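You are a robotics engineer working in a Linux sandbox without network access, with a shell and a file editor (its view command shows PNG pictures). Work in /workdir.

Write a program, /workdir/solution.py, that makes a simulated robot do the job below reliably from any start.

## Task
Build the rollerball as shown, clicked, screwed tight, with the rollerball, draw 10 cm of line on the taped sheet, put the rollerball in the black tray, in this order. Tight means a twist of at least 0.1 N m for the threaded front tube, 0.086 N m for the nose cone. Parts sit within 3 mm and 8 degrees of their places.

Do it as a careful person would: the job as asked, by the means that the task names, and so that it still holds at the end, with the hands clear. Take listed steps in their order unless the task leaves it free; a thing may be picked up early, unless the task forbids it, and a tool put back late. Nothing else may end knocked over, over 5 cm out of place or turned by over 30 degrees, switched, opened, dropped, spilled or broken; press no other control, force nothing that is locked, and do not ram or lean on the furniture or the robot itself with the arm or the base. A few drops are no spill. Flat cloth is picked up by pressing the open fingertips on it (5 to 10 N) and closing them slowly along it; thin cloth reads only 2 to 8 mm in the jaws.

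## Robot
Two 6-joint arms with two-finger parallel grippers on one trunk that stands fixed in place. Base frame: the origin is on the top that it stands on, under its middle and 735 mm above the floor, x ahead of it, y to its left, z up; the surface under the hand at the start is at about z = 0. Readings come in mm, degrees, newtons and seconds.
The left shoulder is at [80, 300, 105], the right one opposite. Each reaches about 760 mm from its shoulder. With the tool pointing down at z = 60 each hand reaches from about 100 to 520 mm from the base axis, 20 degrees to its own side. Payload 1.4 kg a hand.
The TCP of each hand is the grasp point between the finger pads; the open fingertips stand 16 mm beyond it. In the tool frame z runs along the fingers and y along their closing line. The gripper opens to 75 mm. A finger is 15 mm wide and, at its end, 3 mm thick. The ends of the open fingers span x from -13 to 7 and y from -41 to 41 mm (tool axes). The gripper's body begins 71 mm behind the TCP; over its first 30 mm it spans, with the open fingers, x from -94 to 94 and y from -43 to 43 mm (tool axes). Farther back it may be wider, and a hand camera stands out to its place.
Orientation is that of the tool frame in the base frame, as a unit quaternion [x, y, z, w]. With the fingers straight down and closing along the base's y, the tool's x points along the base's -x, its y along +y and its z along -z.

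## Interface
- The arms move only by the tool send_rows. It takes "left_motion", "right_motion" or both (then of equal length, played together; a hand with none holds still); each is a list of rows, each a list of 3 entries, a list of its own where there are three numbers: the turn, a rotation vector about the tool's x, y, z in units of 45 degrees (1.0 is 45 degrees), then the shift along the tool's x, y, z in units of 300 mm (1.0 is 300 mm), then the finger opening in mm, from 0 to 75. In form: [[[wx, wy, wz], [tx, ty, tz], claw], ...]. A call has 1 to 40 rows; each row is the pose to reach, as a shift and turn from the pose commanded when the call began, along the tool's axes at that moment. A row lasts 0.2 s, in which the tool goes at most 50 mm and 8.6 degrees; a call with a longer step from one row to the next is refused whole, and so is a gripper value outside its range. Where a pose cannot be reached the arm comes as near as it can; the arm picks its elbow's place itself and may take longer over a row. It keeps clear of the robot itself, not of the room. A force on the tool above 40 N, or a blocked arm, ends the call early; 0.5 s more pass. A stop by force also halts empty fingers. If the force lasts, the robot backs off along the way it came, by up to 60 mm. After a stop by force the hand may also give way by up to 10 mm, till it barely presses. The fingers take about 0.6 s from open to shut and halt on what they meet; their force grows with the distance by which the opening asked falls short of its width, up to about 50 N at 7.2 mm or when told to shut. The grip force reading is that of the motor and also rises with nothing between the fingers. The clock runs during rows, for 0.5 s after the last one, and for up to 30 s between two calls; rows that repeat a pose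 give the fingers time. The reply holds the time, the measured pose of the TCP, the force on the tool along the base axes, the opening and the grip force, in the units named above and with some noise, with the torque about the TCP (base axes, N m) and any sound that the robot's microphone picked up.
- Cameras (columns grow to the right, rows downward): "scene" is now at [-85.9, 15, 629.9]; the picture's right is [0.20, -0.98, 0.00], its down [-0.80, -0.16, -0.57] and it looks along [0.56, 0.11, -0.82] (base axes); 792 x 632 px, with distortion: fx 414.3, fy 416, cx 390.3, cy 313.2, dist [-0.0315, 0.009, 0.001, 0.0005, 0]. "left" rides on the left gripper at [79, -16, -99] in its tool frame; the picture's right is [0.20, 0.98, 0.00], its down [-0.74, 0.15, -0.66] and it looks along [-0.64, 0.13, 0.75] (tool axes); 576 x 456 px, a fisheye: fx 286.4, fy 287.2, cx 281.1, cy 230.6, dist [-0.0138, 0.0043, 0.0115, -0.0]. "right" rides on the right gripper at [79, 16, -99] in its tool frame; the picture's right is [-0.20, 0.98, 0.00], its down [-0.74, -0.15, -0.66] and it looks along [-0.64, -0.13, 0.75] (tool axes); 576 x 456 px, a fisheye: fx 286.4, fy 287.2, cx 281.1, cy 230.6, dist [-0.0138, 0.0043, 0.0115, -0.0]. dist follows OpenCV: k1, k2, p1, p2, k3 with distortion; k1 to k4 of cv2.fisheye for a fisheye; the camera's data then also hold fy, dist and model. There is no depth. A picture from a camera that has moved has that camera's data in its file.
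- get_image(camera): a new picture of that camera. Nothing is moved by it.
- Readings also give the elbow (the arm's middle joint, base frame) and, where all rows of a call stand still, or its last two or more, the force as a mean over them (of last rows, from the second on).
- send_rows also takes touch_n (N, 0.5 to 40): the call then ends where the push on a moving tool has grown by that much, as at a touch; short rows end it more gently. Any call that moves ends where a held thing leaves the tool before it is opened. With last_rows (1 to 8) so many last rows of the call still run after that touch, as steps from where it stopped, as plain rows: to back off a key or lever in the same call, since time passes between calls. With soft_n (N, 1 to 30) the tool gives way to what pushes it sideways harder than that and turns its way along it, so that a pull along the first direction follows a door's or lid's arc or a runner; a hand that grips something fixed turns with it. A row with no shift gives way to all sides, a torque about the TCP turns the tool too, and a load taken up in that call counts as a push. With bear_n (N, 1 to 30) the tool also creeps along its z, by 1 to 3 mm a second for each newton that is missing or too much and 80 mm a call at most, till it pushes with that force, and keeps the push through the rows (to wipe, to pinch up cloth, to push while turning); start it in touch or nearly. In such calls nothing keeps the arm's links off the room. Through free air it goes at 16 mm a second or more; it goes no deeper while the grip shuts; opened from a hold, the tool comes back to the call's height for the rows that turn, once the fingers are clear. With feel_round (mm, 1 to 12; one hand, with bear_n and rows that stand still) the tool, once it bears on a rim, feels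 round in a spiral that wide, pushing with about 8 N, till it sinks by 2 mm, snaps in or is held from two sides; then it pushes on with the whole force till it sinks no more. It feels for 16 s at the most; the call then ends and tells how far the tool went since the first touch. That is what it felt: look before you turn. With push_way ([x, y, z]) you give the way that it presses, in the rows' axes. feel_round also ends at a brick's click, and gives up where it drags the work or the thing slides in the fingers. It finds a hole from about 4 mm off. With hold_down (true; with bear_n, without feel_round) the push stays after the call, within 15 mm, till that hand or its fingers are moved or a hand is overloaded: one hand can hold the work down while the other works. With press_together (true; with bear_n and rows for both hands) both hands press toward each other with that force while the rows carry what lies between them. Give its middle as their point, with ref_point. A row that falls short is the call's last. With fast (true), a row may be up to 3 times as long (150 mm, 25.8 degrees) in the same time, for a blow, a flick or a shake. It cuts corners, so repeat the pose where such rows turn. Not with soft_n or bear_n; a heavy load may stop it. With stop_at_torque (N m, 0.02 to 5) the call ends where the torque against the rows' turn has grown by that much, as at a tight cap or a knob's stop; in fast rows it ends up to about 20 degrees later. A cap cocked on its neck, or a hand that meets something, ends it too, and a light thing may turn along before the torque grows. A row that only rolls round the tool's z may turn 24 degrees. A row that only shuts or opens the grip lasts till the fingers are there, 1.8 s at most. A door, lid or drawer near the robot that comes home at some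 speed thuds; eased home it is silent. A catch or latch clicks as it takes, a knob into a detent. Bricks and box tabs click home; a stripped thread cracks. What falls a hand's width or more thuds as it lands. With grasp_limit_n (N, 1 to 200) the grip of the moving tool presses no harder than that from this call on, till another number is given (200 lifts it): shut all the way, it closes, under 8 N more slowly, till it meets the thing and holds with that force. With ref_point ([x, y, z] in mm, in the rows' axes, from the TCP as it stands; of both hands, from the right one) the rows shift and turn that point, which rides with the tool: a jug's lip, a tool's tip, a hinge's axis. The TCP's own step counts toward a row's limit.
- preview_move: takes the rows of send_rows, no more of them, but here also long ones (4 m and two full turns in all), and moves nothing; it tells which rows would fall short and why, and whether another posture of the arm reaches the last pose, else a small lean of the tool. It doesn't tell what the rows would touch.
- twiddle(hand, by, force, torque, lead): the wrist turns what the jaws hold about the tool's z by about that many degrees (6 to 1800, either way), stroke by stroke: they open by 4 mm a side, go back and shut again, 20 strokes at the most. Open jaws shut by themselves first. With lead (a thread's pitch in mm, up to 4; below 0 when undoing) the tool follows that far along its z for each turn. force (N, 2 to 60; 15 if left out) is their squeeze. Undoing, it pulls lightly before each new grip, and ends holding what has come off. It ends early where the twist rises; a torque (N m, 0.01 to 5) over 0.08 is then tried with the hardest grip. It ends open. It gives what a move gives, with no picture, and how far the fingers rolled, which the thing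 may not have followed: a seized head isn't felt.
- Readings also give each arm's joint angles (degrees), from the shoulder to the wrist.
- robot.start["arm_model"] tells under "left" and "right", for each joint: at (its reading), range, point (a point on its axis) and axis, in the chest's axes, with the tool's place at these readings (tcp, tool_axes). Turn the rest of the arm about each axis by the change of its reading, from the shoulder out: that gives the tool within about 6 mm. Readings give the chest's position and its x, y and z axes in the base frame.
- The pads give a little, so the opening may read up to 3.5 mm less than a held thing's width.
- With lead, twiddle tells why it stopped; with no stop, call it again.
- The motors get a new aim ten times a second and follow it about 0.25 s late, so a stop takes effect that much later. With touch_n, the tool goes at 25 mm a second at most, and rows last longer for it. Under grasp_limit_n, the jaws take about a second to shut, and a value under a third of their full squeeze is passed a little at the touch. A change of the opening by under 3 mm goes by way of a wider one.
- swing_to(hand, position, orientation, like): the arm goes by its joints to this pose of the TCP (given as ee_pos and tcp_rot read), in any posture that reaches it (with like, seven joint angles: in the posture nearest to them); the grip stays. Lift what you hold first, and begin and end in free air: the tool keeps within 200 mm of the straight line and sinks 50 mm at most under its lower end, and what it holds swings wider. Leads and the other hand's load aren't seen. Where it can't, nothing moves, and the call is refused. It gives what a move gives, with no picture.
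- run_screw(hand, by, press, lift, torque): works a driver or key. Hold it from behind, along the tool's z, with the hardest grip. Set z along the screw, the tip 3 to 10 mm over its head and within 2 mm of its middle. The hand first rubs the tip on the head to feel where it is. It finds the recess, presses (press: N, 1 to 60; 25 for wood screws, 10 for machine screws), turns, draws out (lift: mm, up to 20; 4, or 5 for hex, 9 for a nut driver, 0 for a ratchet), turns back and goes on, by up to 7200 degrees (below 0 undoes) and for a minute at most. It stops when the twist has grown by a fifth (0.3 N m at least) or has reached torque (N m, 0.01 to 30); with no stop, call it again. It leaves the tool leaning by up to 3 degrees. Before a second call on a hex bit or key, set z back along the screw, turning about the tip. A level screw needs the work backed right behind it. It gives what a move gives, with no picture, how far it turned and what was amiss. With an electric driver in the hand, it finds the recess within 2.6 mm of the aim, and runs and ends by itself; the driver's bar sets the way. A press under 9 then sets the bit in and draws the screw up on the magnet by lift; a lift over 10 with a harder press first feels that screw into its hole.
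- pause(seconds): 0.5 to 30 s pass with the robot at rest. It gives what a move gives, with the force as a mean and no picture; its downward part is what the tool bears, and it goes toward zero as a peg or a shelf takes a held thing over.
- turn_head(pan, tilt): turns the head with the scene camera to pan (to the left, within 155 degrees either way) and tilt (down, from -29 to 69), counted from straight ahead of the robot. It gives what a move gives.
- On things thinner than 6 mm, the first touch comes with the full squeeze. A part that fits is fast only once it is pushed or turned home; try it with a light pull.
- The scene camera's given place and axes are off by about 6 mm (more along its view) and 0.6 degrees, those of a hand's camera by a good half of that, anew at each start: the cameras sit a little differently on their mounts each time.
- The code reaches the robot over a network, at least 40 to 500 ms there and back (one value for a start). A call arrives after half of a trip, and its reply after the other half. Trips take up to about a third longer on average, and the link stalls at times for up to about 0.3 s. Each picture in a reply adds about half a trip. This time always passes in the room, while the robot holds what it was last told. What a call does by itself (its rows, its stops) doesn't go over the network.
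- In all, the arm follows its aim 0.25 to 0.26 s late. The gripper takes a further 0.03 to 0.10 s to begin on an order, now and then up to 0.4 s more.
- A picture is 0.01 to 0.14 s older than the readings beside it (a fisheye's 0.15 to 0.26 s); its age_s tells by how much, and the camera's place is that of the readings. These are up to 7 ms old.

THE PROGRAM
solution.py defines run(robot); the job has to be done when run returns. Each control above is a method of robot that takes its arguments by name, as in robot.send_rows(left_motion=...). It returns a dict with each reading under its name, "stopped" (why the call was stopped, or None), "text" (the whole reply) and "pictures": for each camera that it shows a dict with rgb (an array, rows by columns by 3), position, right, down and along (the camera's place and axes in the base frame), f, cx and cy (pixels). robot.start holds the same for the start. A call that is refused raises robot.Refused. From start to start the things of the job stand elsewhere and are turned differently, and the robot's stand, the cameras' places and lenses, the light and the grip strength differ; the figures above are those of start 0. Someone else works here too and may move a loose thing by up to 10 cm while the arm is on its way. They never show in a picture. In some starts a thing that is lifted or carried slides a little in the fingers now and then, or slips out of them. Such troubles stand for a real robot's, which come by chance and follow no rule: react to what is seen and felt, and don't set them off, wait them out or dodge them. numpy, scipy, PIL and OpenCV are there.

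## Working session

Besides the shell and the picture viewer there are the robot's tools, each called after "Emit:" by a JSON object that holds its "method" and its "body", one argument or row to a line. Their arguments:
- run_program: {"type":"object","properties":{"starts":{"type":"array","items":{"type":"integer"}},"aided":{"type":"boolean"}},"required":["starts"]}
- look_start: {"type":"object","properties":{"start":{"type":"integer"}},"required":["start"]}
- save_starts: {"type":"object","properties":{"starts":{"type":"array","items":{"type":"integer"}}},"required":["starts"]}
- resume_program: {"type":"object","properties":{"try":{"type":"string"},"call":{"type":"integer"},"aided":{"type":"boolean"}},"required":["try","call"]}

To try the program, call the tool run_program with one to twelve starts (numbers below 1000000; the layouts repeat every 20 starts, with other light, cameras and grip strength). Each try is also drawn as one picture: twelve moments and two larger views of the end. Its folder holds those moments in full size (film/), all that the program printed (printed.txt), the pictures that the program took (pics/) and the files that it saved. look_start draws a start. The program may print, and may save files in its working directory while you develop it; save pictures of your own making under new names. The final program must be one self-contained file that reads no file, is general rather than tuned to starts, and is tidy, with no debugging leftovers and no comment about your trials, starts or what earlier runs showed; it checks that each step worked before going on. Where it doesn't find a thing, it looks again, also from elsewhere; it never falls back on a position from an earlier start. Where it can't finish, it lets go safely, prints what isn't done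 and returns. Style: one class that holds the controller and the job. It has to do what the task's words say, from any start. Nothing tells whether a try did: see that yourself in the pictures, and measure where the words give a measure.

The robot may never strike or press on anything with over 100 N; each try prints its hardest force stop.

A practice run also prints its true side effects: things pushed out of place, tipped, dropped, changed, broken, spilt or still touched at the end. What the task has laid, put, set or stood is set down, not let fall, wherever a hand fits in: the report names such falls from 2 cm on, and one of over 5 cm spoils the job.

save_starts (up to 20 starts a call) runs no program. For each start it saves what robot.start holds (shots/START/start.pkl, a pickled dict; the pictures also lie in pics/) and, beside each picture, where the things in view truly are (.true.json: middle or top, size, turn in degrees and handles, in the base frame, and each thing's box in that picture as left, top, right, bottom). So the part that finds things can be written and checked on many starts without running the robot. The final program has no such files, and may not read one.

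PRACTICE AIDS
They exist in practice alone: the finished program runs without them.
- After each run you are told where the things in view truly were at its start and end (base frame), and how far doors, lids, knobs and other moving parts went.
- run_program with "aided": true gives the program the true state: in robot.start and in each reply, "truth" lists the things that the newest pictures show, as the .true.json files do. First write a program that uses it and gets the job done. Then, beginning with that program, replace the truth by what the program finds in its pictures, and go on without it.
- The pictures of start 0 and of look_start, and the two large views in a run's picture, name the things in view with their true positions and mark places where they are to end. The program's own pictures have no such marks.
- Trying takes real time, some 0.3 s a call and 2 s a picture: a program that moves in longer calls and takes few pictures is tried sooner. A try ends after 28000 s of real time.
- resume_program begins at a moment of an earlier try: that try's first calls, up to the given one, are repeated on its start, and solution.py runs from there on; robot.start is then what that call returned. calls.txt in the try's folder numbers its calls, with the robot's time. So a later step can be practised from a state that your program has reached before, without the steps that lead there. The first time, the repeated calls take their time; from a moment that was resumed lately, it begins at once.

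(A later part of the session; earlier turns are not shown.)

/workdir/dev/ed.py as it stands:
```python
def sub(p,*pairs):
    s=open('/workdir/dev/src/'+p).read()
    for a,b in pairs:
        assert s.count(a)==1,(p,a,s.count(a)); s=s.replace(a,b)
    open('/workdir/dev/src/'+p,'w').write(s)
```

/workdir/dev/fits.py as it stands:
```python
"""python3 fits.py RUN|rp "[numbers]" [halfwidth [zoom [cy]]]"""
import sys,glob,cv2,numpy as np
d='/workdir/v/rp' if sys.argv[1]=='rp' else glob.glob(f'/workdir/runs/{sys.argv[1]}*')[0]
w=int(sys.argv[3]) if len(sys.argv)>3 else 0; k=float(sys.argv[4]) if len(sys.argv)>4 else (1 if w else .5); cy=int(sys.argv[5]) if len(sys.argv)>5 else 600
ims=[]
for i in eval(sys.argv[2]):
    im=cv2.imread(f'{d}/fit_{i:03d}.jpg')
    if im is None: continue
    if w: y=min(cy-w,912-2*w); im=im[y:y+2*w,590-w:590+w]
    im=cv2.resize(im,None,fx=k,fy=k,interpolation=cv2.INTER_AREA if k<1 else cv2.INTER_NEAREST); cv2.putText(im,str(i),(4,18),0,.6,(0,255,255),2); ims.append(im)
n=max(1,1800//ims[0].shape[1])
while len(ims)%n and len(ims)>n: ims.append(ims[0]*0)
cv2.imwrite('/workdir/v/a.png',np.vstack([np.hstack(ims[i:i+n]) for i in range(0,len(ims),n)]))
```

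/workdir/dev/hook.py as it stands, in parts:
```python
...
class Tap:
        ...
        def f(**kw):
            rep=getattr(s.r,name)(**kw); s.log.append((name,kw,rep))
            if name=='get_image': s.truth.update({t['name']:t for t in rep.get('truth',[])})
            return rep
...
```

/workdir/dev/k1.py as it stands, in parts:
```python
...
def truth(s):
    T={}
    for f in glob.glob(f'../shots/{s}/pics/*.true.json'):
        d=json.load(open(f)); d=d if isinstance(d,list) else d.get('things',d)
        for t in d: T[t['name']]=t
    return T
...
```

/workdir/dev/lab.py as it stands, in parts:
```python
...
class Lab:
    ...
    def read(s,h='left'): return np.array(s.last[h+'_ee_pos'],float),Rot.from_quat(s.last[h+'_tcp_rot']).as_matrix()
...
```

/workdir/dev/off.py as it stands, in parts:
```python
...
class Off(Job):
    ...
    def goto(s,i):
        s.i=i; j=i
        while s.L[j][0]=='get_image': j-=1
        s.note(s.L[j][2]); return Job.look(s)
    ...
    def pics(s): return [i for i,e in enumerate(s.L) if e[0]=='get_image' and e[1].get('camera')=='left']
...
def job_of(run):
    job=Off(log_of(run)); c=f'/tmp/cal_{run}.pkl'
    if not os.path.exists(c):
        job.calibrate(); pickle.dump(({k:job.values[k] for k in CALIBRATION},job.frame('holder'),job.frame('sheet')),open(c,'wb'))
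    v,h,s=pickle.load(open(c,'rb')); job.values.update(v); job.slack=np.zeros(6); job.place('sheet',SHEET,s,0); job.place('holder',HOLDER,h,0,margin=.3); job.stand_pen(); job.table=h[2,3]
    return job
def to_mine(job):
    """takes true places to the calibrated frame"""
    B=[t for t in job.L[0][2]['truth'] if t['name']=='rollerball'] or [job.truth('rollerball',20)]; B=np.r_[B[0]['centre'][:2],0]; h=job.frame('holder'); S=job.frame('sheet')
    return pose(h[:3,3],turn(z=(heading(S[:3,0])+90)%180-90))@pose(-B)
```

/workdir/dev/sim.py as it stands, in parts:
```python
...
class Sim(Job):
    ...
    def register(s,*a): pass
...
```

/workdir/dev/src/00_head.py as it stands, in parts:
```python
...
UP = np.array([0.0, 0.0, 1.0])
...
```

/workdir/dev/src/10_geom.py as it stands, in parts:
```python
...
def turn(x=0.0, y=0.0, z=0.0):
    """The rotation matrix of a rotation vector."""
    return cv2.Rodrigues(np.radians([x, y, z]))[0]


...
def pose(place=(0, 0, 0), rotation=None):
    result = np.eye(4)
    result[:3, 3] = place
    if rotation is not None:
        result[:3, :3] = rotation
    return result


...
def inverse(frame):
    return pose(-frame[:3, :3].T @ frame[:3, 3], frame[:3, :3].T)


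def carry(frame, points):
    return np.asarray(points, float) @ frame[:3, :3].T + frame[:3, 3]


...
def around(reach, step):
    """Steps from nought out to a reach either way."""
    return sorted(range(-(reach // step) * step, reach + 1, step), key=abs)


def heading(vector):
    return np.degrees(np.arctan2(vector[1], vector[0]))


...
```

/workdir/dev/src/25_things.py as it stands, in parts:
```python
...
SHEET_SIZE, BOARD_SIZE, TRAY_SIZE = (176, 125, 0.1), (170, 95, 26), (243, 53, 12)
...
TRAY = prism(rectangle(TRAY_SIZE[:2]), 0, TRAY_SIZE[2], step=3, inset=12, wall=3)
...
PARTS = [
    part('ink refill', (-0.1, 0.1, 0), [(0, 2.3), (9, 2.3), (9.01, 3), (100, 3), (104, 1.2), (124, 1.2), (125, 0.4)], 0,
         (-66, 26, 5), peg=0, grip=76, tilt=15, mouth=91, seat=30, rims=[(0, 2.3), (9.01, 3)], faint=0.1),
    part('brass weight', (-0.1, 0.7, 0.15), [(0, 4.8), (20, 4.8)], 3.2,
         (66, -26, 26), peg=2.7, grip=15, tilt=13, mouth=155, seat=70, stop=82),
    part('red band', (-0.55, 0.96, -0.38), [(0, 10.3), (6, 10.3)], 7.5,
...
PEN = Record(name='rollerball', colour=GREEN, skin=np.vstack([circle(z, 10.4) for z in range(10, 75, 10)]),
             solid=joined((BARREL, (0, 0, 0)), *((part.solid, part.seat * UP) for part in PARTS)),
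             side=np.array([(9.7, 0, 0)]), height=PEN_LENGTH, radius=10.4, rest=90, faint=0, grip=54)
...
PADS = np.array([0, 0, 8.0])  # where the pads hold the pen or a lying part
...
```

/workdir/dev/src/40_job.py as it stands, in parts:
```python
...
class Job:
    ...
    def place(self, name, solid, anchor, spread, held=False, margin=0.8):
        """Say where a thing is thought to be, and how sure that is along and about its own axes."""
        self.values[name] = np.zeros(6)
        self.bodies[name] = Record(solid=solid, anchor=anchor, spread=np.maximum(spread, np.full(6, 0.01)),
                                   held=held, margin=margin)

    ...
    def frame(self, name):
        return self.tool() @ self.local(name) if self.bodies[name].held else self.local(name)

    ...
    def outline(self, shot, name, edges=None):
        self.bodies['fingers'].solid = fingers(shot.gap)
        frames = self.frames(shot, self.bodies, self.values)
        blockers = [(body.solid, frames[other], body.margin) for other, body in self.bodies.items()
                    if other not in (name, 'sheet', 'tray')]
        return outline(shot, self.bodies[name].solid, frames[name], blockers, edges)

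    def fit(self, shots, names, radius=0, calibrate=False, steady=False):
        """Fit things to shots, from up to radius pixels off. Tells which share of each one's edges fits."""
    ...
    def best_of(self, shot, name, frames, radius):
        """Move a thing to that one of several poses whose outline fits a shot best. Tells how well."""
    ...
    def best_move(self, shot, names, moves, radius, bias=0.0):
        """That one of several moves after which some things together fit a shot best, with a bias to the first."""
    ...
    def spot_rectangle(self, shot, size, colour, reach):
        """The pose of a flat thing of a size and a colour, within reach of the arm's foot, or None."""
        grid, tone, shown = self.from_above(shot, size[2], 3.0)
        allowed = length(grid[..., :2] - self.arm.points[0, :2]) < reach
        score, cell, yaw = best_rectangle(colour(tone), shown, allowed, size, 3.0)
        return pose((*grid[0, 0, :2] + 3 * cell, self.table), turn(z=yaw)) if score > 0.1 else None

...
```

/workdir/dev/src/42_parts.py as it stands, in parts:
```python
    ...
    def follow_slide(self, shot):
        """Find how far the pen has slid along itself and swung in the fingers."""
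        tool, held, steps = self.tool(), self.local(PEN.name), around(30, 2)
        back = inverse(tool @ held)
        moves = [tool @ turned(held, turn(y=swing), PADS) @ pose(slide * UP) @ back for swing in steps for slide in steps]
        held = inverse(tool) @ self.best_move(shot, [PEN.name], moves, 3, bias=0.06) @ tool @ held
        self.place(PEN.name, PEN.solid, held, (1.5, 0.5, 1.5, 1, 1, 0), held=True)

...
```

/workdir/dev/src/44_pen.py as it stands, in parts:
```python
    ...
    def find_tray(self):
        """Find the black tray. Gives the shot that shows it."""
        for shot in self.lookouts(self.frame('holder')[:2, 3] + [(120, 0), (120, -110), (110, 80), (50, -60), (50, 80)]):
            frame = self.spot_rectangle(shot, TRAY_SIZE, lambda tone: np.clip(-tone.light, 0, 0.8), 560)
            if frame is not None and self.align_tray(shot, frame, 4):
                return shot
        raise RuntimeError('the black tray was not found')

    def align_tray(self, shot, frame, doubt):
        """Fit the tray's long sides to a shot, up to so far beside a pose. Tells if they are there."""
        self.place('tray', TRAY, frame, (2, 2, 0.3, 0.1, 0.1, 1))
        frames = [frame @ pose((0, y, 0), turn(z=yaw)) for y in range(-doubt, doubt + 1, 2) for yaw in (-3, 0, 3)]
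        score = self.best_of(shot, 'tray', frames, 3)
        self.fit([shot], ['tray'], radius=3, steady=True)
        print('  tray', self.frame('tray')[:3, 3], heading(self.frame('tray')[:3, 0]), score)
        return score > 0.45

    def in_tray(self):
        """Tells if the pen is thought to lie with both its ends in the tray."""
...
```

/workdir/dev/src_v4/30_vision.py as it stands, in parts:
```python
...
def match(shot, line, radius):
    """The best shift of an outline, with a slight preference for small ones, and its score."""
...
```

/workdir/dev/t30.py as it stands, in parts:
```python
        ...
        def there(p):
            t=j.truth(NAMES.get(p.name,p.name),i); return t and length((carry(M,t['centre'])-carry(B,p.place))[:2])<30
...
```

View /workdir/v/a.png

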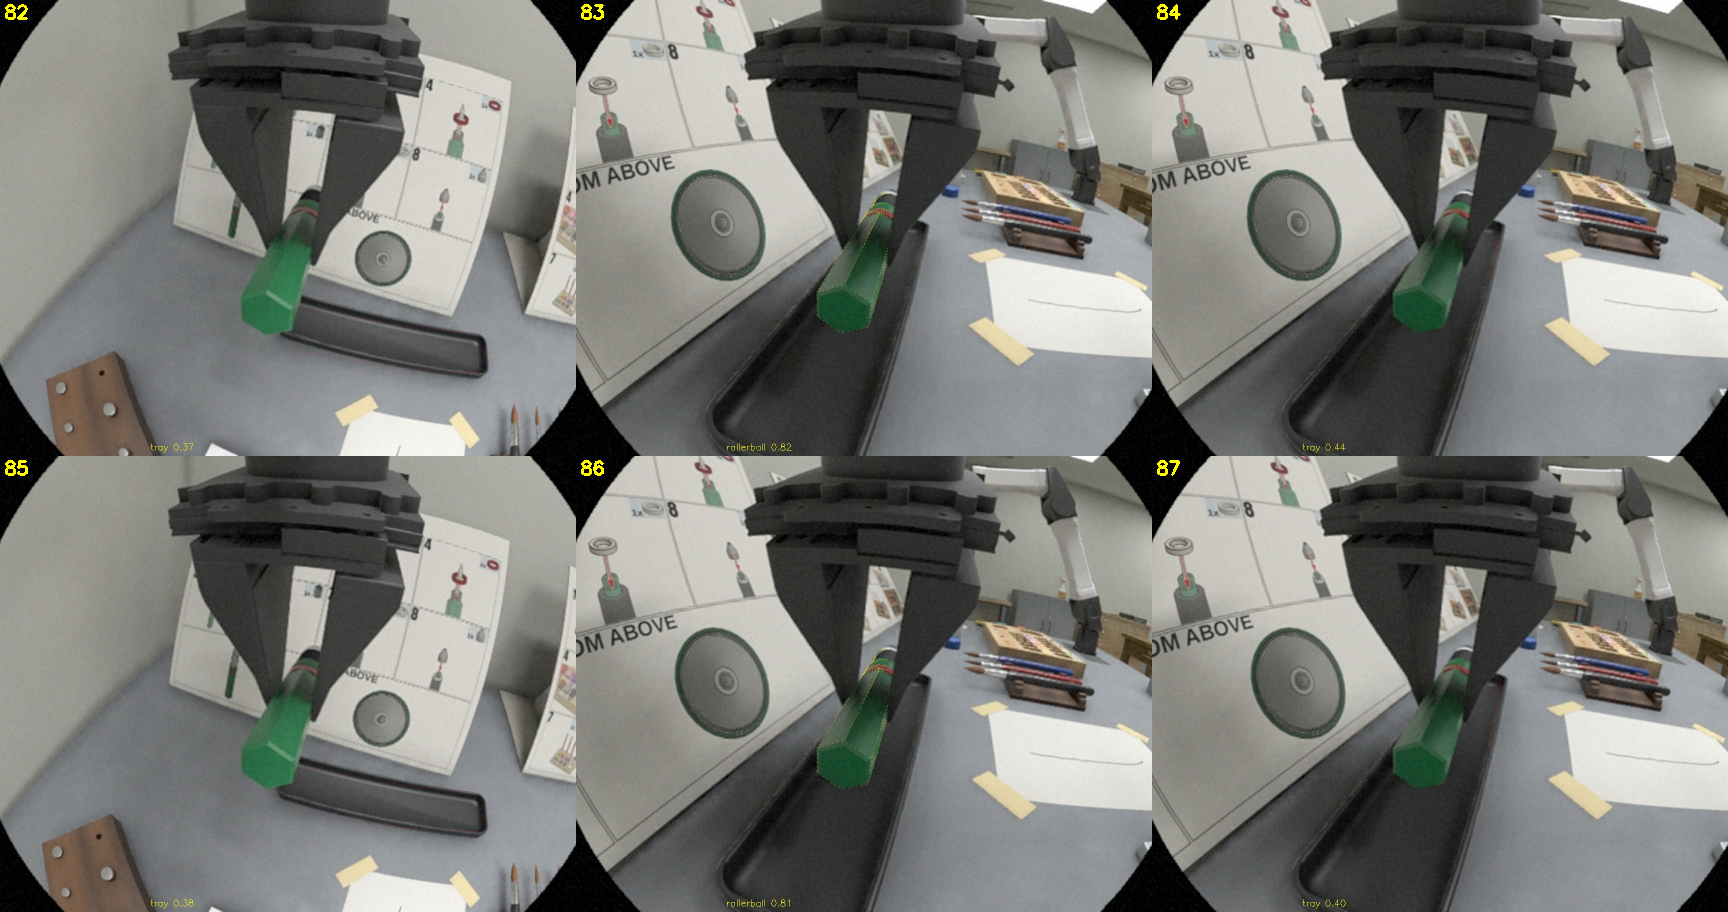

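```bash
cd /workdir/dev; cat src/30_vision.py src/35_search.py; sed -n 1,120p src/20_solids.py
```

```text
# ---------------------------------------------------------------- pictures

def to_pixels(lens, points):
    """Where points in the camera's frame show in its picture."""
    k, x, y, z = lens['dist'], points[..., 0], points[..., 1], points[..., 2]
    if lens['model'] == 'fisheye':
        off = np.maximum(np.hypot(x, y), 1e-9)
        angle = np.arctan2(off, z)
        a2 = angle * angle
        scale = angle * (1 + a2 * (k[0] + a2 * (k[1] + a2 * (k[2] + a2 * k[3])))) / off
        u, v = x * scale, y * scale
    else:
        a, b = x / np.maximum(z, 1), y / np.maximum(z, 1)
        r2 = np.minimum(a * a + b * b, 3)
        scale = 1 + r2 * (k[0] + r2 * (k[1] + r2 * k[4]))
        u = a * scale + 2 * k[2] * a * b + k[3] * (r2 + 2 * a * a)
        v = b * scale + 2 * k[3] * a * b + k[2] * (r2 + 2 * b * b)
    return np.stack([lens['f'] * u + lens['cx'], lens['fy'] * v + lens['cy']], -1)


def to_rays(lens, pixels):
    """The directions of a fisheye's pixels in the camera's frame."""
    k = lens['dist']
    flat = (np.asarray(pixels, float) - [lens['cx'], lens['cy']]) / [lens['f'], lens['fy']]
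    angle = off = length(flat)
    for _ in range(6):
        a2 = angle * angle
        angle = off / (1 + a2 * (k[0] + a2 * (k[1] + a2 * (k[2] + a2 * k[3]))))
    return np.concatenate([unit(flat) * np.sin(angle)[..., None], np.cos(angle)[..., None]], -1)


def camera_of(picture):
    axes = np.array([picture['right'], picture['down'], picture['along']]).T
    return pose(picture['position'], Rotation.from_matrix(axes).as_matrix())


def sample(image, pixels):
    """An image's values between its pixels."""
    where = [pixels[..., 1], pixels[..., 0]]
    if image.ndim == 2:
        return map_coordinates(image, where, order=1, mode='nearest')
    return np.stack([map_coordinates(plane, where, order=1, mode='nearest') for plane in np.moveaxis(image, 2, 0)], -1)


def in_picture(shot, pixels):
    """Which pixels lie well within a shot and within the round rim of its lens."""
    lens, size = shot.lens, np.array(shot.image.shape[1::-1])
    return ((pixels > 3) & (pixels < size - 4)).all(-1) & (length(pixels - (lens['cx'], lens['cy'])) < 1.04 * lens['f'])


def edge_maps(image):
    """For eight directions, how clearly each pixel lies on an edge across that direction (0 to 1)."""
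    smooth = cv2.GaussianBlur(255 * (image / 255) ** 0.7, (0, 0), 0.7)
    dx, dy = cv2.Sobel(smooth, -1, 1, 0, scale=0.125), cv2.Sobel(smooth, -1, 0, 1, scale=0.125)
    slopes = np.array([length(dx * np.cos(a) + dy * np.sin(a)) for a in np.arange(8) * np.pi / 8])
    clear = np.maximum(slopes - np.roll(slopes, 4, 0), 0)
    return (clear / (clear + 9)).astype(np.float32)


def hidden(points, solid, frame, margin):
    """Which points in the camera's frame lie behind a solid."""
    rays, distance = unit(points), length(points)
    middle = carry(frame, solid.middle)
    near = length(np.cross(rays, middle)) < solid.reach + margin + 1
    depths = (rays[near] @ middle)[:, None] + np.arange(-solid.reach, solid.reach, 1.0)
    inside = solid.distance(carry(inverse(frame), rays[near, None] * depths[..., None])) < margin
    result = np.zeros(len(points), bool)
    result[near] = (inside & (depths < distance[near, None] - 0.7) & (depths > 20)).any(1)
    return result


def project(shot, edges, frame):
    """Those edges that fall within a shot, with their pixels and normals. frame takes them to the camera's frame."""
    pixels = to_pixels(shot.lens, carry(frame, edges[:, :3]))
    along = unit(to_pixels(shot.lens, carry(frame, edges[:, :3] + 0.1 * edges[:, 3:])) - pixels)
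    kept = in_picture(shot, pixels)
    return Record(edges=edges[kept], points=edges[kept, :3], pixels=pixels[kept], normals=along[kept, ::-1] * [1, -1])


def outline(shot, solid, frame, blockers=(), edges=None):
    """A solid's edges, or other lines on it, as far as they show past blockers (solid, frame, margin)."""
    edges = project(shot, solid.edges(inverse(frame)[:3, 3]) if edges is None else edges, frame).edges
    for blocker in ((solid, frame, -0.25), *blockers):
        edges = edges[~hidden(carry(frame, edges[:, :3]), *blocker)]
    return project(shot, edges, frame)


def match_scores(shot, line, radius):
    """How well an outline fits the shot's edges at each whole shift of up to radius pixels."""
    if shot.maps is None:
        shot.maps = np.pad(edge_maps(shot.image), ((0, 0), (80, 80), (80, 80)))
    bins = np.round(np.arctan2(line.normals[:, 1], line.normals[:, 0]) * 8 / np.pi).astype(int) % 8
    u, v = np.round(line.pixels.T).astype(int) + 80 - radius
    windows = np.lib.stride_tricks.sliding_window_view(shot.maps, (2 * radius + 1,) * 2, (1, 2))
    return windows[bins, v, u].sum(0) / max(len(bins), 1)


def match(shot, line, radius):
    """The best shift of an outline, with a slight preference for small ones, and its score."""
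    scores = match_scores(shot, line, radius)
    steps = np.arange(-radius, radius + 1)
    weighted = scores * (1 - 0.12 * (steps[:, None] ** 2 + steps ** 2) / radius ** 2)
    v, u = np.unravel_index(weighted.argmax(), scores.shape)
    return np.array([u - radius, v - radius]), float(scores[v, u])


def trace(image, line, reach, shift=(0, 0), least=10):
    """The edge points found across an outline, within reach pixels of it."""
    steps = np.arange(-reach - 1.5, reach + 1.51, 0.5)
    start = line.pixels + shift
    across = start[:, None] + line.normals[:, None] * steps[:, None]
    along = (line.normals[:, ::-1] * [1, -1])[:, None]
    values = sum(sample(image, across + k * along) for k in (-1, 0, 1)) / 3
    slope = length(values[:, 4:] - values[:, :-4])
    steps, rows = steps[2:-2], np.arange(len(start))
    peak = np.clip((slope * np.exp(-0.7 * (steps / reach) ** 2)).argmax(1), 1, len(steps) - 2)
    for _ in range(2):
        peak = np.clip(peak + np.argmax([slope[rows, peak + k] for k in (-1, 0, 1)], 0) - 1, 1, len(steps) - 2)
    before, top, after = (slope[rows, peak + k] for k in (-1, 0, 1))
    offset = steps[peak] + 0.25 * (before - after) / np.minimum(before - 2 * top + after, -1e-6)
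    good = (top > least) & (top >= before) & (top >= after)
    return Record(points=line.points[good], normals=line.normals[good],
                  pixels=(start + line.normals * offset[:, None])[good])


def misfit(lens, found, frame):
    return ((to_pixels(lens, carry(frame, found.points)) - found.pixels) * found.normals).sum(1)


def adjust(values, priors, views, tolerance, rounds=3):
    """Change named values so that the solids' edges come to lie on the edges found.

    priors maps the names to be changed to (mean, spread). Each view has a lens, the names it
    depends on, frames(values) with the solids' poses in its camera, and found, their edges.
    """
    spans, size = {}, 0
    for name, (mean, _) in priors.items():
        spans[name] = np.arange(size, size + len(mean))
        size += len(mean)
    means = np.concatenate([mean for mean, _ in priors.values()])
    weights = np.concatenate([np.broadcast_to(spread, len(mean)) for mean, spread in priors.values()]) ** -2.0

    def misfits(view, trial):
        frames = view.frames(trial)
        return np.concatenate([misfit(view.lens, found, frames[name]) for name, found in view.found.items()])

    for _ in range(rounds):
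        now = np.concatenate([values[name] for name in priors])
        normal, pull = np.diag(weights), weights * (now - means)
        for view in views:
            names = [name for name in view.names if name in priors]
            left = misfits(view, values)
            slope = np.array([(misfits(view, {**values, name: values[name] + step}) - left) * 1000
                              for name in names for step in np.eye(len(values[name])) / 1000])
            trust = slope / (1 + (left / tolerance) ** 2) / max(tolerance, 0.7) ** 2
            which = np.concatenate([spans[name] for name in names])
            normal[np.ix_(which, which)] += trust @ slope.T
            pull[which] += trust @ left
        now = now - np.linalg.solve(normal, pull)
        values.update({name: now[span] for name, span in spans.items()})


def best_rectangle(feature, shown, allowed, size, step):
    """The rectangle, with its middle in an allowed cell, in which a feature stands out most on all sides.

    Tells by how much it stands out, its cell and its heading.
    """
    best, side = (0.0, np.zeros(2), 0.0), int(length(np.array(shown.shape)))
    planes = np.stack([feature * shown, shown], -1).astype(np.float32)
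    rows, columns = (int(extent / step / 2) for extent in size[:2])
    for yaw in range(0, 180, 3):
        warp = cv2.getRotationMatrix2D((shown.shape[1] / 2, shown.shape[0] / 2), -yaw, 1)
        warp[:, 2] += (side - np.array(shown.shape[::-1])) / 2
        upright = cv2.warpAffine(planes, warp, (side, side))
        contrasts = []
        for axis, half, strip in ((0, rows, (2 * columns - 1, 5)), (1, columns, (5, 2 * rows - 1))):
            total, cover = np.moveaxis(cv2.blur(upright, strip), -1, 0)
            mean = np.where(cover > 0.3, total / np.maximum(cover, 0.3), np.nan)
            contrasts += [np.roll(mean, way * (half - 3), axis) - np.roll(mean, way * (half + 3), axis)
                          for way in (-1, 1)]
        contrasts = np.nan_to_num(contrasts, nan=0.05)
        score = (contrasts.mean(0) + contrasts.min(0)) / 2 * cv2.warpAffine(allowed.astype(np.uint8), warp, (side, side))
        if score.max() > best[0]:
            row, column = np.unravel_index(score.argmax(), score.shape)
            best = score.max(), (cv2.invertAffineTransform(warp) @ [column, row, 1])[::-1], yaw
    return best


def tones(colours, table):
    """How bright, how red and how green colours are beside the table's, as logarithms."""
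    red, green, blue = np.moveaxis(np.log((colours + 8) / (table + 8)), -1, 0)
    return Record(light=(red + green + blue) / 3, warm=red - blue, green=green - (red + blue) / 2)


def strangeness(tone, thing):
    """How far tones are from a thing's colour, in usual spreads."""
    return length((np.stack([tone.light, tone.warm, tone.green], -1) - thing.colour) / (0.5, 0.3, 0.12))


def clutter(shot, pixels):
    """How full of edges a shot is just around some pixels (0 to 1)."""
    hull = cv2.convexHull(np.round(pixels).astype(np.int32) + 80)
    ring = np.zeros(shot.maps.shape[1:], np.uint8)
    cv2.polylines(ring, [hull], True, 1, 22)
    cv2.polylines(ring, [hull], True, 0, 8)
    cv2.fillConvexPoly(ring, hull, 0)
    return shot.maps[:, ring > 0].max(0).mean()


def patches(tone, shown, thing):
    """The masks of patches of a thing's colour that stand out from their surroundings, and of thin bright streaks."""
    planes = np.clip(128 + np.dstack([60 * tone.light, 80 * tone.warm, 160 * tone.green]), 0, 255).astype(np.uint8)
    planes[~shown] = np.median(planes[shown], 0)
    if thing is REFILL:
        odd = cv2.morphologyEx(planes[..., 0], cv2.MORPH_TOPHAT, np.ones((5, 5))) > 12
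    else:
        odd = length(cv2.GaussianBlur(planes.astype(np.float32), (0, 0), 0.8) - cv2.medianBlur(planes, 41)) > 13
        odd &= strangeness(tone, thing) < 2.2
    odd = cv2.morphologyEx((odd & shown).astype(np.uint8), cv2.MORPH_CLOSE, np.ones((3, 3)))
    count, labels, stats, _ = cv2.connectedComponentsWithStats(odd)
    return [labels == k for k in range(1, count) if stats[k, 4] > 18]


# ---------------------------------------------------------------- solids
# A solid has edges(eye): points on its edges as seen from there, with their directions;
# distance(points): about how far points lie outside it; and a bounding sphere (middle, reach).

def segment(a, b, step=1.5):
    a, b = np.asarray(a, float), np.asarray(b, float)
    count = max(1, int(length(b - a) / step))
    along = (np.arange(count)[:, None] + 0.5) / count
    return np.hstack([a + along * (b - a), np.tile(unit(b - a), (count, 1))])


def circle(z, radius, step=1.5):
    angle = np.linspace(0, 2 * np.pi, max(10, int(2 * np.pi * radius / step)), endpoint=False)
    cos, sin = np.cos(angle), np.sin(angle)
    return np.stack([radius * cos, radius * sin, z + 0 * cos, -sin, cos, 0 * cos], 1)


def lathe(outside, bore=0.0, rims=None, step=1.5):
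    """A turned part. outside: (height, radius) from the bottom up; rims: the circles that show."""
    heights, radii = np.array(outside, float).T
    if rims is None:
        rims = list(outside) + ([(heights[-1], bore)] if bore else [])

    def edges(eye):
        found = [circle(z, radius, step) for z, radius in rims]
        for (z0, r0), (z1, r1) in zip(outside, outside[1:]):
            if z1 - z0 < 2:
                continue
            cosine = (r0 + (r1 - r0) * (eye[2] - z0) / (z1 - z0)) / max(length(eye[:2]), 1e-6)
            for side in (-1, 1) if abs(cosine) < 1 else ():
                angle = np.arctan2(eye[1], eye[0]) + side * np.arccos(cosine)
                out = np.array([np.cos(angle), np.sin(angle), 0])
                found.append(segment(r0 * out + z0 * UP, r1 * out + z1 * UP, step))
        return np.vstack(found)

    def distance(points):
        z, radius = points[..., 2], np.hypot(points[..., 0], points[..., 1])
        return np.maximum.reduce([heights[0] - z, z - heights[-1],
                                  radius - np.interp(z, heights, radii), (bore or -1) - radius])

    return Record(edges=edges, distance=distance, middle=UP * (heights[0] + heights[-1]) / 2,
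                  reach=np.hypot(np.ptp(heights) / 2, radii.max()))


def prism(corners, low, high, step=1.5, inset=0.0, upright=False, foot=False, wall=np.inf):
    """An upright prism over a convex, anticlockwise outline; hollow if it has a wall's thickness.

    Its top edges show, less an inset at the corners; if asked, its upright and foot edges too.
    """
    corners = np.c_[corners, np.zeros(len(corners))]
    sides = unit(np.roll(corners, -1, 0) - corners)
    normals = np.cross(sides, UP)
    found = [segment(a + inset * side + z * UP, b - inset * side + z * UP, step)
             for a, b, side in zip(corners, np.roll(corners, -1, 0), sides) for z in (high, low)[:1 + foot]]
    if upright:
        found += [segment(a + low * UP, a + high * UP, step) for a in corners]

    def distance(points):
        beside = (points @ normals.T - (corners * normals).sum(1)).max(-1)
        return np.maximum.reduce([low - points[..., 2], points[..., 2] - high, beside, -beside - wall])

    middle = corners.mean(0)
    return Record(edges=lambda eye: np.vstack(found), distance=distance, middle=middle + UP * (low + high) / 2,
                  reach=np.hypot((high - low) / 2, length(corners - middle).max()))


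def rectangle(size):
    return np.array([(1, 1), (-1, 1), (-1, -1), (1, -1)]) * np.array(size) / 2


def joined(*pieces):
    """One solid of several, each given with its shift."""
    pieces = [(solid, np.array(shift, float)) for solid, shift in pieces]
    middles = np.array([solid.middle + shift for solid, shift in pieces])
    middle = (middles.min(0) + middles.max(0)) / 2
    return Record(
        edges=lambda eye: np.vstack([solid.edges(eye - shift) + np.r_[shift, 0, 0, 0] for solid, shift in pieces]),
        distance=lambda points: np.min([solid.distance(points - shift) for solid, shift in pieces], 0),
        middle=middle, reach=max(length(m - middle) + solid.reach for m, (solid, _) in zip(middles, pieces)))


def finger_width(z):
    """Where a finger's front edge is, along the tool's x, and how thick the finger is there."""
    return np.interp(z, (-66, -33, 2, 16), (-90, -50, -17.5, -4.4)), np.interp(z, (-55.7, -11.5, 15), (25.9, 7.35, 2.8))


def fingers(gap):
    """The fingers at an opening, and the gripper's body, in the tool's frame."""
    back = np.array([(6.5, 2.8, 15.0), (6.75, 7.35, -11.5), (6.6, 25.9, -55.7)])
    front = np.array([(-4.4, 0.0, 16.0), (-17.5, 0.2, 2.3), (-50.0, 2.5, -33.2)])

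    def edges(eye):
        found = []
        for side in (-1, 1):
            for line in (back, front) if side * eye[1] < gap / 2 - 6 else (back,):
                line = (line + [0, gap / 2, 0]) * [1, side, 1]
                found += [segment(a + (b - a) / 8, b - (b - a) / 8, 2) for a, b in zip(line, line[1:])]
            found.append(segment((7, side * (gap / 2 + 0.6), 14.7), (7, side * (gap / 2 + 1.2), 14.7), 0.19))
        return np.vstack(found)

    def distance(points):
        x, out, z = points[..., 0], np.abs(points[..., 1]) - gap / 2, points[..., 2]
        edge, thickness = finger_width(z)
        return np.minimum(np.maximum.reduce([z - 15.5, x - 6.6, edge - x, -out, out - thickness]),
                          np.maximum.reduce([z + 62, x - 28, -94 - x, out - 30]))

    return Record(edges=edges, distance=distance, middle=np.array([-20, 0, -40.0]), reach=100.0)


def hand_balls(gap):
    """Balls (x, y, z, radius) that cover the fingers, the gripper and its camera with room to spare."""
    balls = [(x, y, -86, 20) for x in (-79, -50, -20, 5) for y in (-28, 0, 28)]
    balls += [(79, -16, -99, 23), (45, -8, -95, 18), (-43, 0, -135, 40)]
    for z in (15, 10, 4, -4, -14, -25, -36, -47, -58, -68):
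        edge, thickness = finger_width(z)
        balls += [(x, side * (gap / 2 + out), z, min(1 + (15 - z) / 5, 5)) for side in (-1, 1)
                  for x in np.linspace(edge, 6.5, int(3 - edge / 8)) for out in (0, thickness)]
    return np.array(balls)
```

```bash
cd /workdir/dev; grep -H "^  tray" /workdir/runs/03[36]*/out.txt | awk '{print substr($1,15,12),$0}' | sed 's#/workdir/runs/[^ ]*##' | cut -c1-90 | awk '{printf "%s %s %s %.0f %.2f | ", $1,$3,$4,$(NF-1),$NF; if(NR%3==0)print ""}' | head -40; python3 fits.py 036_start519 "[84,85]" 450 1 456
```

```text
033_start402 [452.46 182.39 100 0.66 | 033_start402 [452.78 182.15 100 0.64 | 033_start402 [451.02 181.88 100 0.70 | 
033_start402 [453.47 182.05 99 0.65 | 033_start404 [443.76 243.31 76 0.60 | 033_start407 [405.96 -3.38 83 0.63 | 
033_start407 [ 309.94 13 0.34 | 033_start407 [407.74 -11.97 81 0.63 | 033_start407 [410.06 -12.41 83 0.51 | 
033_start407 [407.84 -6.81 81 0.57 | 033_start409 [431.13 78.08 96 0.68 | 033_start409 [431.53 75.38 96 0.69 | 
033_start409 [429.16 75.06 96 0.68 | 033_start409 [431.2 79.08 96 0.66 | 033_start410 [483.5 126.4 84 0.77 | 
033_start410 [483.72 124.78 84 0.76 | 033_start410 [480.85 125.06 84 0.63 | 033_start410 [483.72 126.9 84 0.74 | 
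033_start411 [424.38 147.33 94 0.59 | 033_start411 [423.29 147.32 90 0.69 | 033_start411 [428.84 146.71 90 0.73 | 
033_start414 [436.84 128.55 91 0.62 | 033_start414 [438.38 128.6 92 0.68 | 033_start414 [439.41 129.02 90 0.64 | 
033_start415 [456.78 129.64 96 0.72 | 033_start415 [456.03 129.55 97 0.76 | 033_start415 [457.12 126.45 96 0.70 | 
033_start416 [458.7 24.01 93 0.68 | 033_start416 [458.77 21.88 93 0.65 | 033_start416 [455.26 21.69 93 0.70 | 
033_start416 [458.77 23.65 93 0.67 | 033_start417 [427.26 77.34 99 0.63 | 033_start417 [426.75 77.23 98 0.66 | 
033_start417 [433.02 74.79 98 0.65 | 033_start419 [463.17 269.58 94 0.68 | 033_start419 [462.68 263.99 100 0.39 | 
033_start419 [463.31 270.99 96 0.66 | 033_start419 [457.56 270.33 94 0.60 | 033_start419 [467.66 269.74 93 0.68 | 
036_start402 [451.9 181.92 100 0.70 | 036_start402 [449.56 181.54 100 0.68 | 036_start402 [451.87 181.82 100 0.68 | 
036_start404 [443.17 244.04 77 0.61 | 036_start404 [441.32 244.24 78 0.57 | 036_start404 [438.81 244.83 77 0.58 | 
036_start404 [441.35 244.38 78 0.58 | 036_start409 [432.19 72.5 96 0.68 | 036_start409 [429.31 72.15 96 0.71 | 
036_start409 [431.84 74.48 96 0.65 | 036_start413 [383.34 67.43 92 0.68 | 036_start500 [412.05 84.67 87 0.66 | 
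036_start500 [411.21 84.73 87 0.62 | 036_start500 [412.71 82.57 87 0.66 | 036_start501 [435.53 82.02 95 0.67 | 
036_start501 [438.06 83.09 96 0.57 | 036_start501 [435.42 82.81 95 0.64 | 036_start507 [ 308.84 13 0.34 | 
036_start507 [406.42 -10.03 81 0.66 | 036_start507 [409.65 -10.58 83 0.60 | 036_start507 [407.32 -1.79 81 0.60 | 
036_start510 [485.26 127.37 85 0.76 | 036_start510 [479.44 127.82 85 0.64 | 036_start510 [484.91 128.77 85 0.74 | 
036_start512 [421.91 14.99 91 0.72 | 036_start512 [424.56 15.79 91 0.72 | 036_start512 [421.87 26.55 91 0.63 | 
036_start516 [459.16 22.67 93 0.71 | 036_start516 [455.2 22.44 93 0.72 | 036_start516 [460.48 19.69 93 0.69 | 
036_start518 [464.9 157.61 99 0.68 | 036_start518 [465.01 157.45 102 0.62 | 036_start518 [466.73 158.33 100 0.66 | 
036_start518 [469.54 155.07 99 0.67 | 036_start519 [461.38 265.33 98 0.51 | 036_start519 [460.65 265.09 94 0.40 | 
036_start519 [460.42 263.1 98 0.51 | 036_start519 [461.69 263.32 95 0.38 | 036_start519 [460.96 263.35 98 0.51 | 
036_start519 [459.67 262.91 94 0.36 | 036_start519 [460.15 263.67 98 0.52 | 036_start519 [460.71 264.38 95 0.38 | 
036_start519 [459.49 262.99 98 0.52 | 036_start519 [461.04 263.99 94 0.39 | 
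```

View /workdir/v/a.png

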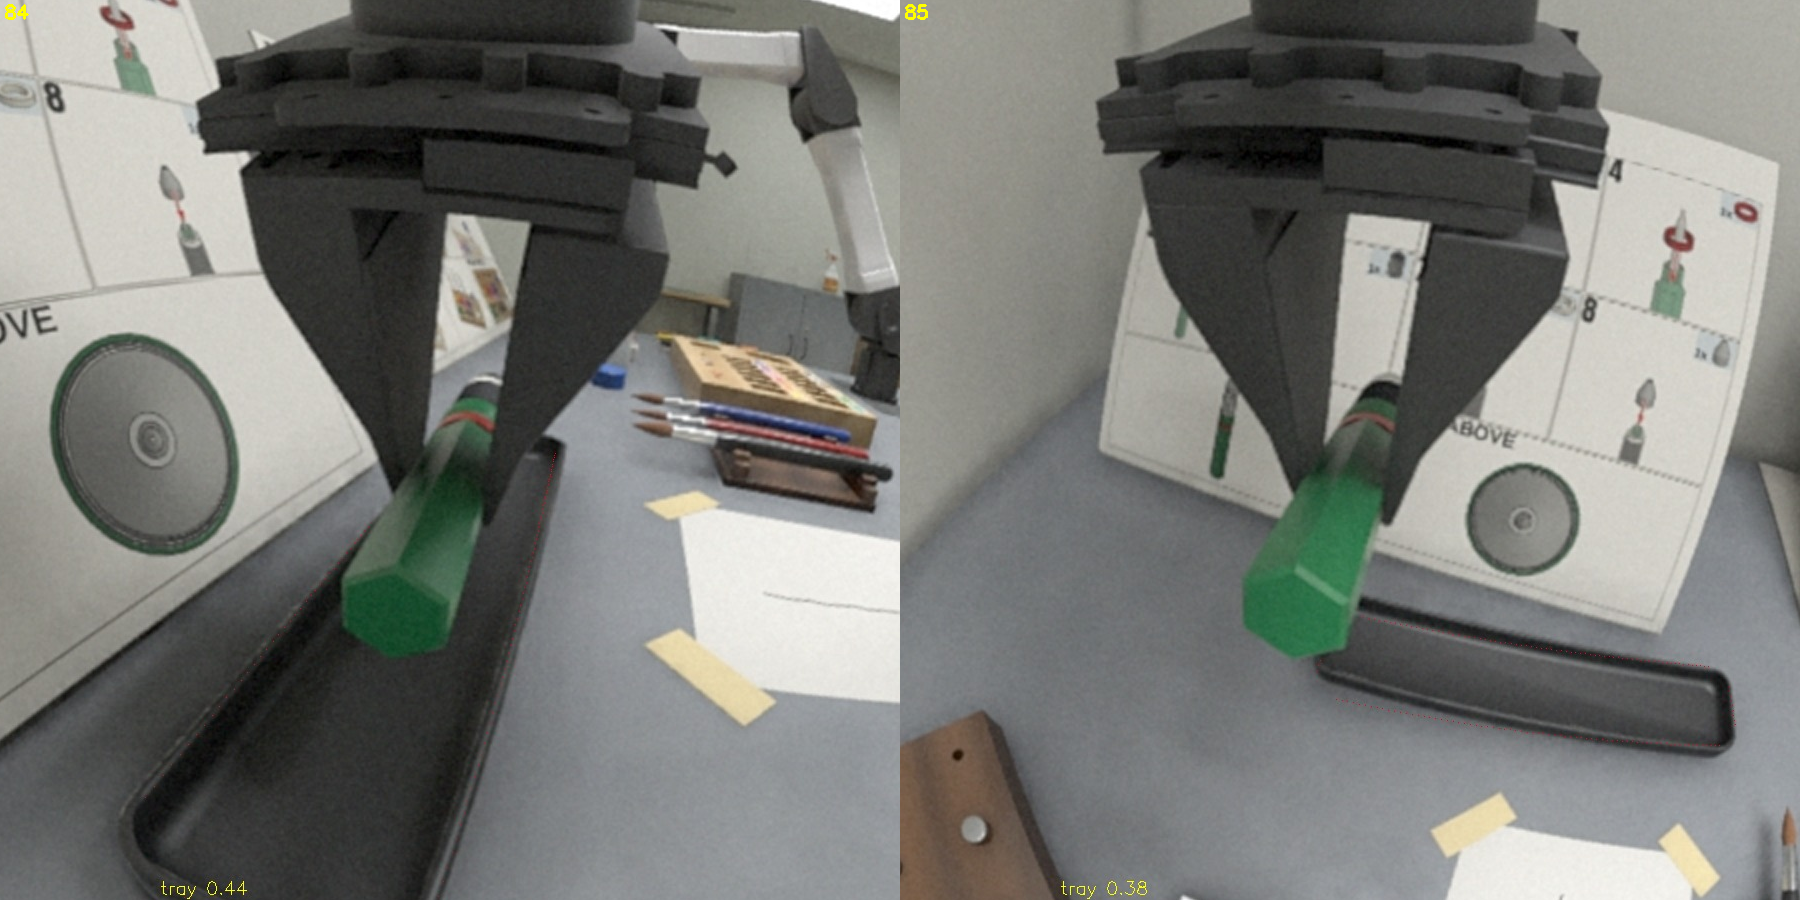

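```bash
cd /workdir/dev; python3 - <<'E'
from k1 import truth
for n in range(20):
    T=truth(n); t=T['tray']; print(n,t.get('top'),t.get('size'),t['yaw'],T['rollerball']['centre'][:2])
E
```

```text
0 [421.0, 91.0, 4.0] [239.0, 49.0] -92.0 [270.0, 160.0]
1 [430.0, 85.0, 4.0] [239.0, 49.0] -82.0 [270.0, 160.0]
2 [435.0, 188.0, 4.0] [239.0, 49.0] -79.0 [270.0, 160.0]
3 [453.0, 102.0, 4.0] [239.0, 49.0] -89.0 [270.0, 160.0]
4 [441.0, 240.0, 4.0] [239.0, 49.0] -104.0 [270.0, 210.0]
5 [381.0, 246.0, 4.0] [239.0, 49.0] 94.0 [270.0, 160.0]
6 [470.0, -32.0, 4.0] [239.0, 49.0] -92.0 [270.0, 110.0]
7 [413.0, -5.0, 4.0] [239.0, 49.0] -96.0 [220.0, 110.0]
8 [399.0, 48.0, 4.0] [239.0, 49.0] -85.0 [220.0, 110.0]
9 [427.0, 71.0, 4.0] [239.0, 49.0] -84.0 [270.0, 160.0]
10 [479.0, 116.0, 4.0] [239.0, 49.0] -97.0 [270.0, 210.0]
11 [447.0, 148.0, 4.0] [239.0, 49.0] -90.0 [270.0, 160.0]
12 [422.0, 8.0, 4.0] [239.0, 49.0] -90.0 [220.0, 110.0]
13 [372.0, 58.0, 4.0] [239.0, 49.0] -91.0 [220.0, 110.0]
14 [452.0, 132.0, 4.0] [239.0, 49.0] -88.0 [270.0, 160.0]
15 [441.0, 127.0, 4.0] [239.0, 49.0] -83.0 [270.0, 160.0]
16 [450.0, 8.0, 4.0] [239.0, 49.0] -88.0 [270.0, 110.0]
17 [425.0, 72.0, 4.0] [239.0, 49.0] -83.0 [270.0, 160.0]
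18 [456.0, 161.0, 4.0] [239.0, 49.0] -79.0 [270.0, 210.0]
19 [458.0, 268.0, 4.0] [239.0, 49.0] -88.0 [270.0, 360.0]
```

```bash
cd /workdir/dev; cp -r src src_v5; cat ed.py; python3 - <<'E'
from ed import sub
sub('44_pen.py',('''        """Fit the tray's long sides to a shot, up to so far beside a pose. Tells if they are there."""
        self.place('tray', TRAY, frame, (2, 2, 0.3, 0.1, 0.1, 1))
        frames = [frame @ pose((0, y, 0), turn(z=yaw)) for y in range(-doubt, doubt + 1, 2) for yaw in (-3, 0, 3)]
        score = self.best_of(shot, 'tray', frames, 3)
        self.fit([shot], ['tray'], radius=3, steady=True)
        print('  tray', self.frame('tray')[:3, 3], heading(self.frame('tray')[:3, 0]), score)
        return score > 0.45
''','''        """Fit the tray's long sides to a shot, up to so far beside a pose. Tells if they are there."""
        self.place('tray', TRAY, frame, 0)
        moves = [frame @ pose((0, y, 0), turn(z=yaw)) @ inverse(frame) for y in around(doubt, 2) for yaw in around(10, 2)]
        self.place('tray', TRAY, self.best_move(shot, ['tray'], moves, 3) @ frame, (2, 2, 0.3, 0.1, 0.1, 1))
        self.fit([shot], ['tray'], radius=3, steady=True)
        score = match(shot, self.outline(shot, 'tray'), 2)[1]
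        print('  tray', self.frame('tray')[:3, 3], heading(self.frame('tray')[:3, 0]), score)
        return score > 0.45 - self.caution / 100
'''),("self.align_tray(shot, frame, 4)","self.align_tray(shot, frame, 8)"))
E
cat > t34.py <<'E'
from off import *
import io,contextlib
for run in sys.argv[1:]:
    job=job_of(run); M=to_mine(job); P=job.pics(); job.built=list(PARTS); del job.bodies[PEN.name]
    T=job.truth('tray',P[-1]); print(run,'true',carry(M,T['top'])[:2].round(),T['yaw']%180+heading(M[:3,0]))
    last=max(i for i,e in enumerate(job.L) if e[0]=='send_rows' and 'bear_n' in e[1]); fr=None
    for i in [p for p in P if p>last][:7]:
        shot=job.goto(i); z=job.read[2,3]; job.bodies.pop('tray',None); job.bodies.pop(PEN.name,None); job.slack=np.zeros(6)
        if job.gap<20:
            job.place(PEN.name,PEN.solid,pose(PADS,turn(y=180+119))@pose(-54*UP),(2,.02,1.5,.3,2,0),held=True); job.follow_slide(shot); job.fit([shot],[PEN.name],radius=6)
        if z>160:
            job.register(shot); f=job.spot_rectangle(shot, TRAY_SIZE, lambda tone: np.clip(-tone.light, 0, 0.8), 560)
            print('  look',i,None if f is None else (f[:2,3].round(),round(heading(f[:3,0]))),end='')
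            if f is not None and job.align_tray(shot,f,8): fr=job.frame('tray')
        elif z<100 and fr is not None: print('  hover',i,end=''); job.align_tray(shot,fr,16)
E
timeout 550 python3 t34.py 036_start519 033_start419 036_start507 036_start512 036_start404 033_start411 2>&1 | cut -c1-130
```

```text
def sub(p,*pairs):
    s=open('/workdir/dev/src/'+p).read()
    for a,b in pairs:
        assert s.count(a)==1,(p,a,s.count(a)); s=s.replace(a,b)
    open('/workdir/dev/src/'+p,'w').write(s)
036_start519 true [464. 271.] 93.50435633067713
  look 380 (array([455., 257.]), 105)  tray [464.37 263.39   0.45] 93.71203155923713 0.7458532452583313
  hover 383  tray [457.94 262.57   0.97] 93.05241734872132 0.679215669631958
  look 386 (array([462., 263.]), 102)  tray [465.22 263.9    0.59] 93.73373066758015 0.7388714551925659
  hover 389  tray [458.14 263.65   0.91] 93.06258140442145 0.6710912585258484
  look 392 (array([459., 262.]), 102)  tray [465.19 264.32   0.55] 93.92039686930988 0.7256383299827576
  hover 395  tray [458.06 263.22   0.91] 93.11231387656252 0.6627486348152161
033_start419 true [464. 272.] 93.70254294428466
  look 459 (array([455., 257.]), 105)  tray [461.26 262.99  -1.28] 93.65227344004464 0.715175211429596
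  look 461 (array([462., 271.]), 99)  tray [465.25 271.34  -1.05] 93.51812657423574 0.7181888222694397
  hover 464  tray [457.55 270.86  -1.  ] 93.50678393495912 0.6522974371910095
  look 471 (array([466., 270.]), 90)  tray [466.13 269.41  -0.84] 93.78920148319223 0.723005473613739
036_start507 true [409. -11.] 82.84856504608342
  look 384 (array([ 310., -128.]), 12)  tray [ 308.84 -125.97   -0.66] 12.762929692012417 0.32454991340637207
  look 386 (array([410., -11.]), 78)  tray [408.74 -10.33  -0.37] 82.59856439358319 0.5880095958709717
  hover 389  tray [409.62 -10.43  -0.63] 83.14513898245838 0.5944024920463562
  look 396 (array([409.,  -4.]), 78)  tray [405.09  -1.18  -0.81] 82.66608255558778 0.6764050722122192
036_start512 true [427.  17.] 90.7213179441047
  look 365 (array([426.,  13.]), 93)  tray [421.93  14.98   0.  ] 91.20818672590373 0.7287068963050842
  hover 368  tray [424.56  15.79   0.58] 91.3239895981725 0.735903799533844
  look 380 (array([427.,  23.]), 87)  tray [427.25  26.1    0.32] 90.99051869714668 0.6719738245010376
036_start404 true [443. 246.] 76.47511967430748
  look 376 (array([441., 244.]), 78)  tray [443.31 243.73   0.42] 76.5133914385223 0.6730154752731323
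  hover 379  tray [439.74 244.58   0.48] 76.11450655833625 0.6445332765579224
  look 386 (array([442., 244.]), 81)  tray [443.04 243.97   0.61] 76.64154109977443 0.665777862071991
033_start411 true [428. 149.] 90.42346734018352
  look 378 (array([423., 145.]), 96)  tray [428.48 147.42  -0.82] 90.29111039046899 0.726279616355896
  hover 381  tray [423.29 147.39  -1.26] 90.26507500912811 0.7165849208831787
  look 392 (array([427., 147.]), 93)  tray [428.85 146.7   -0.7 ] 90.16483094657528 0.7118501663208008
```

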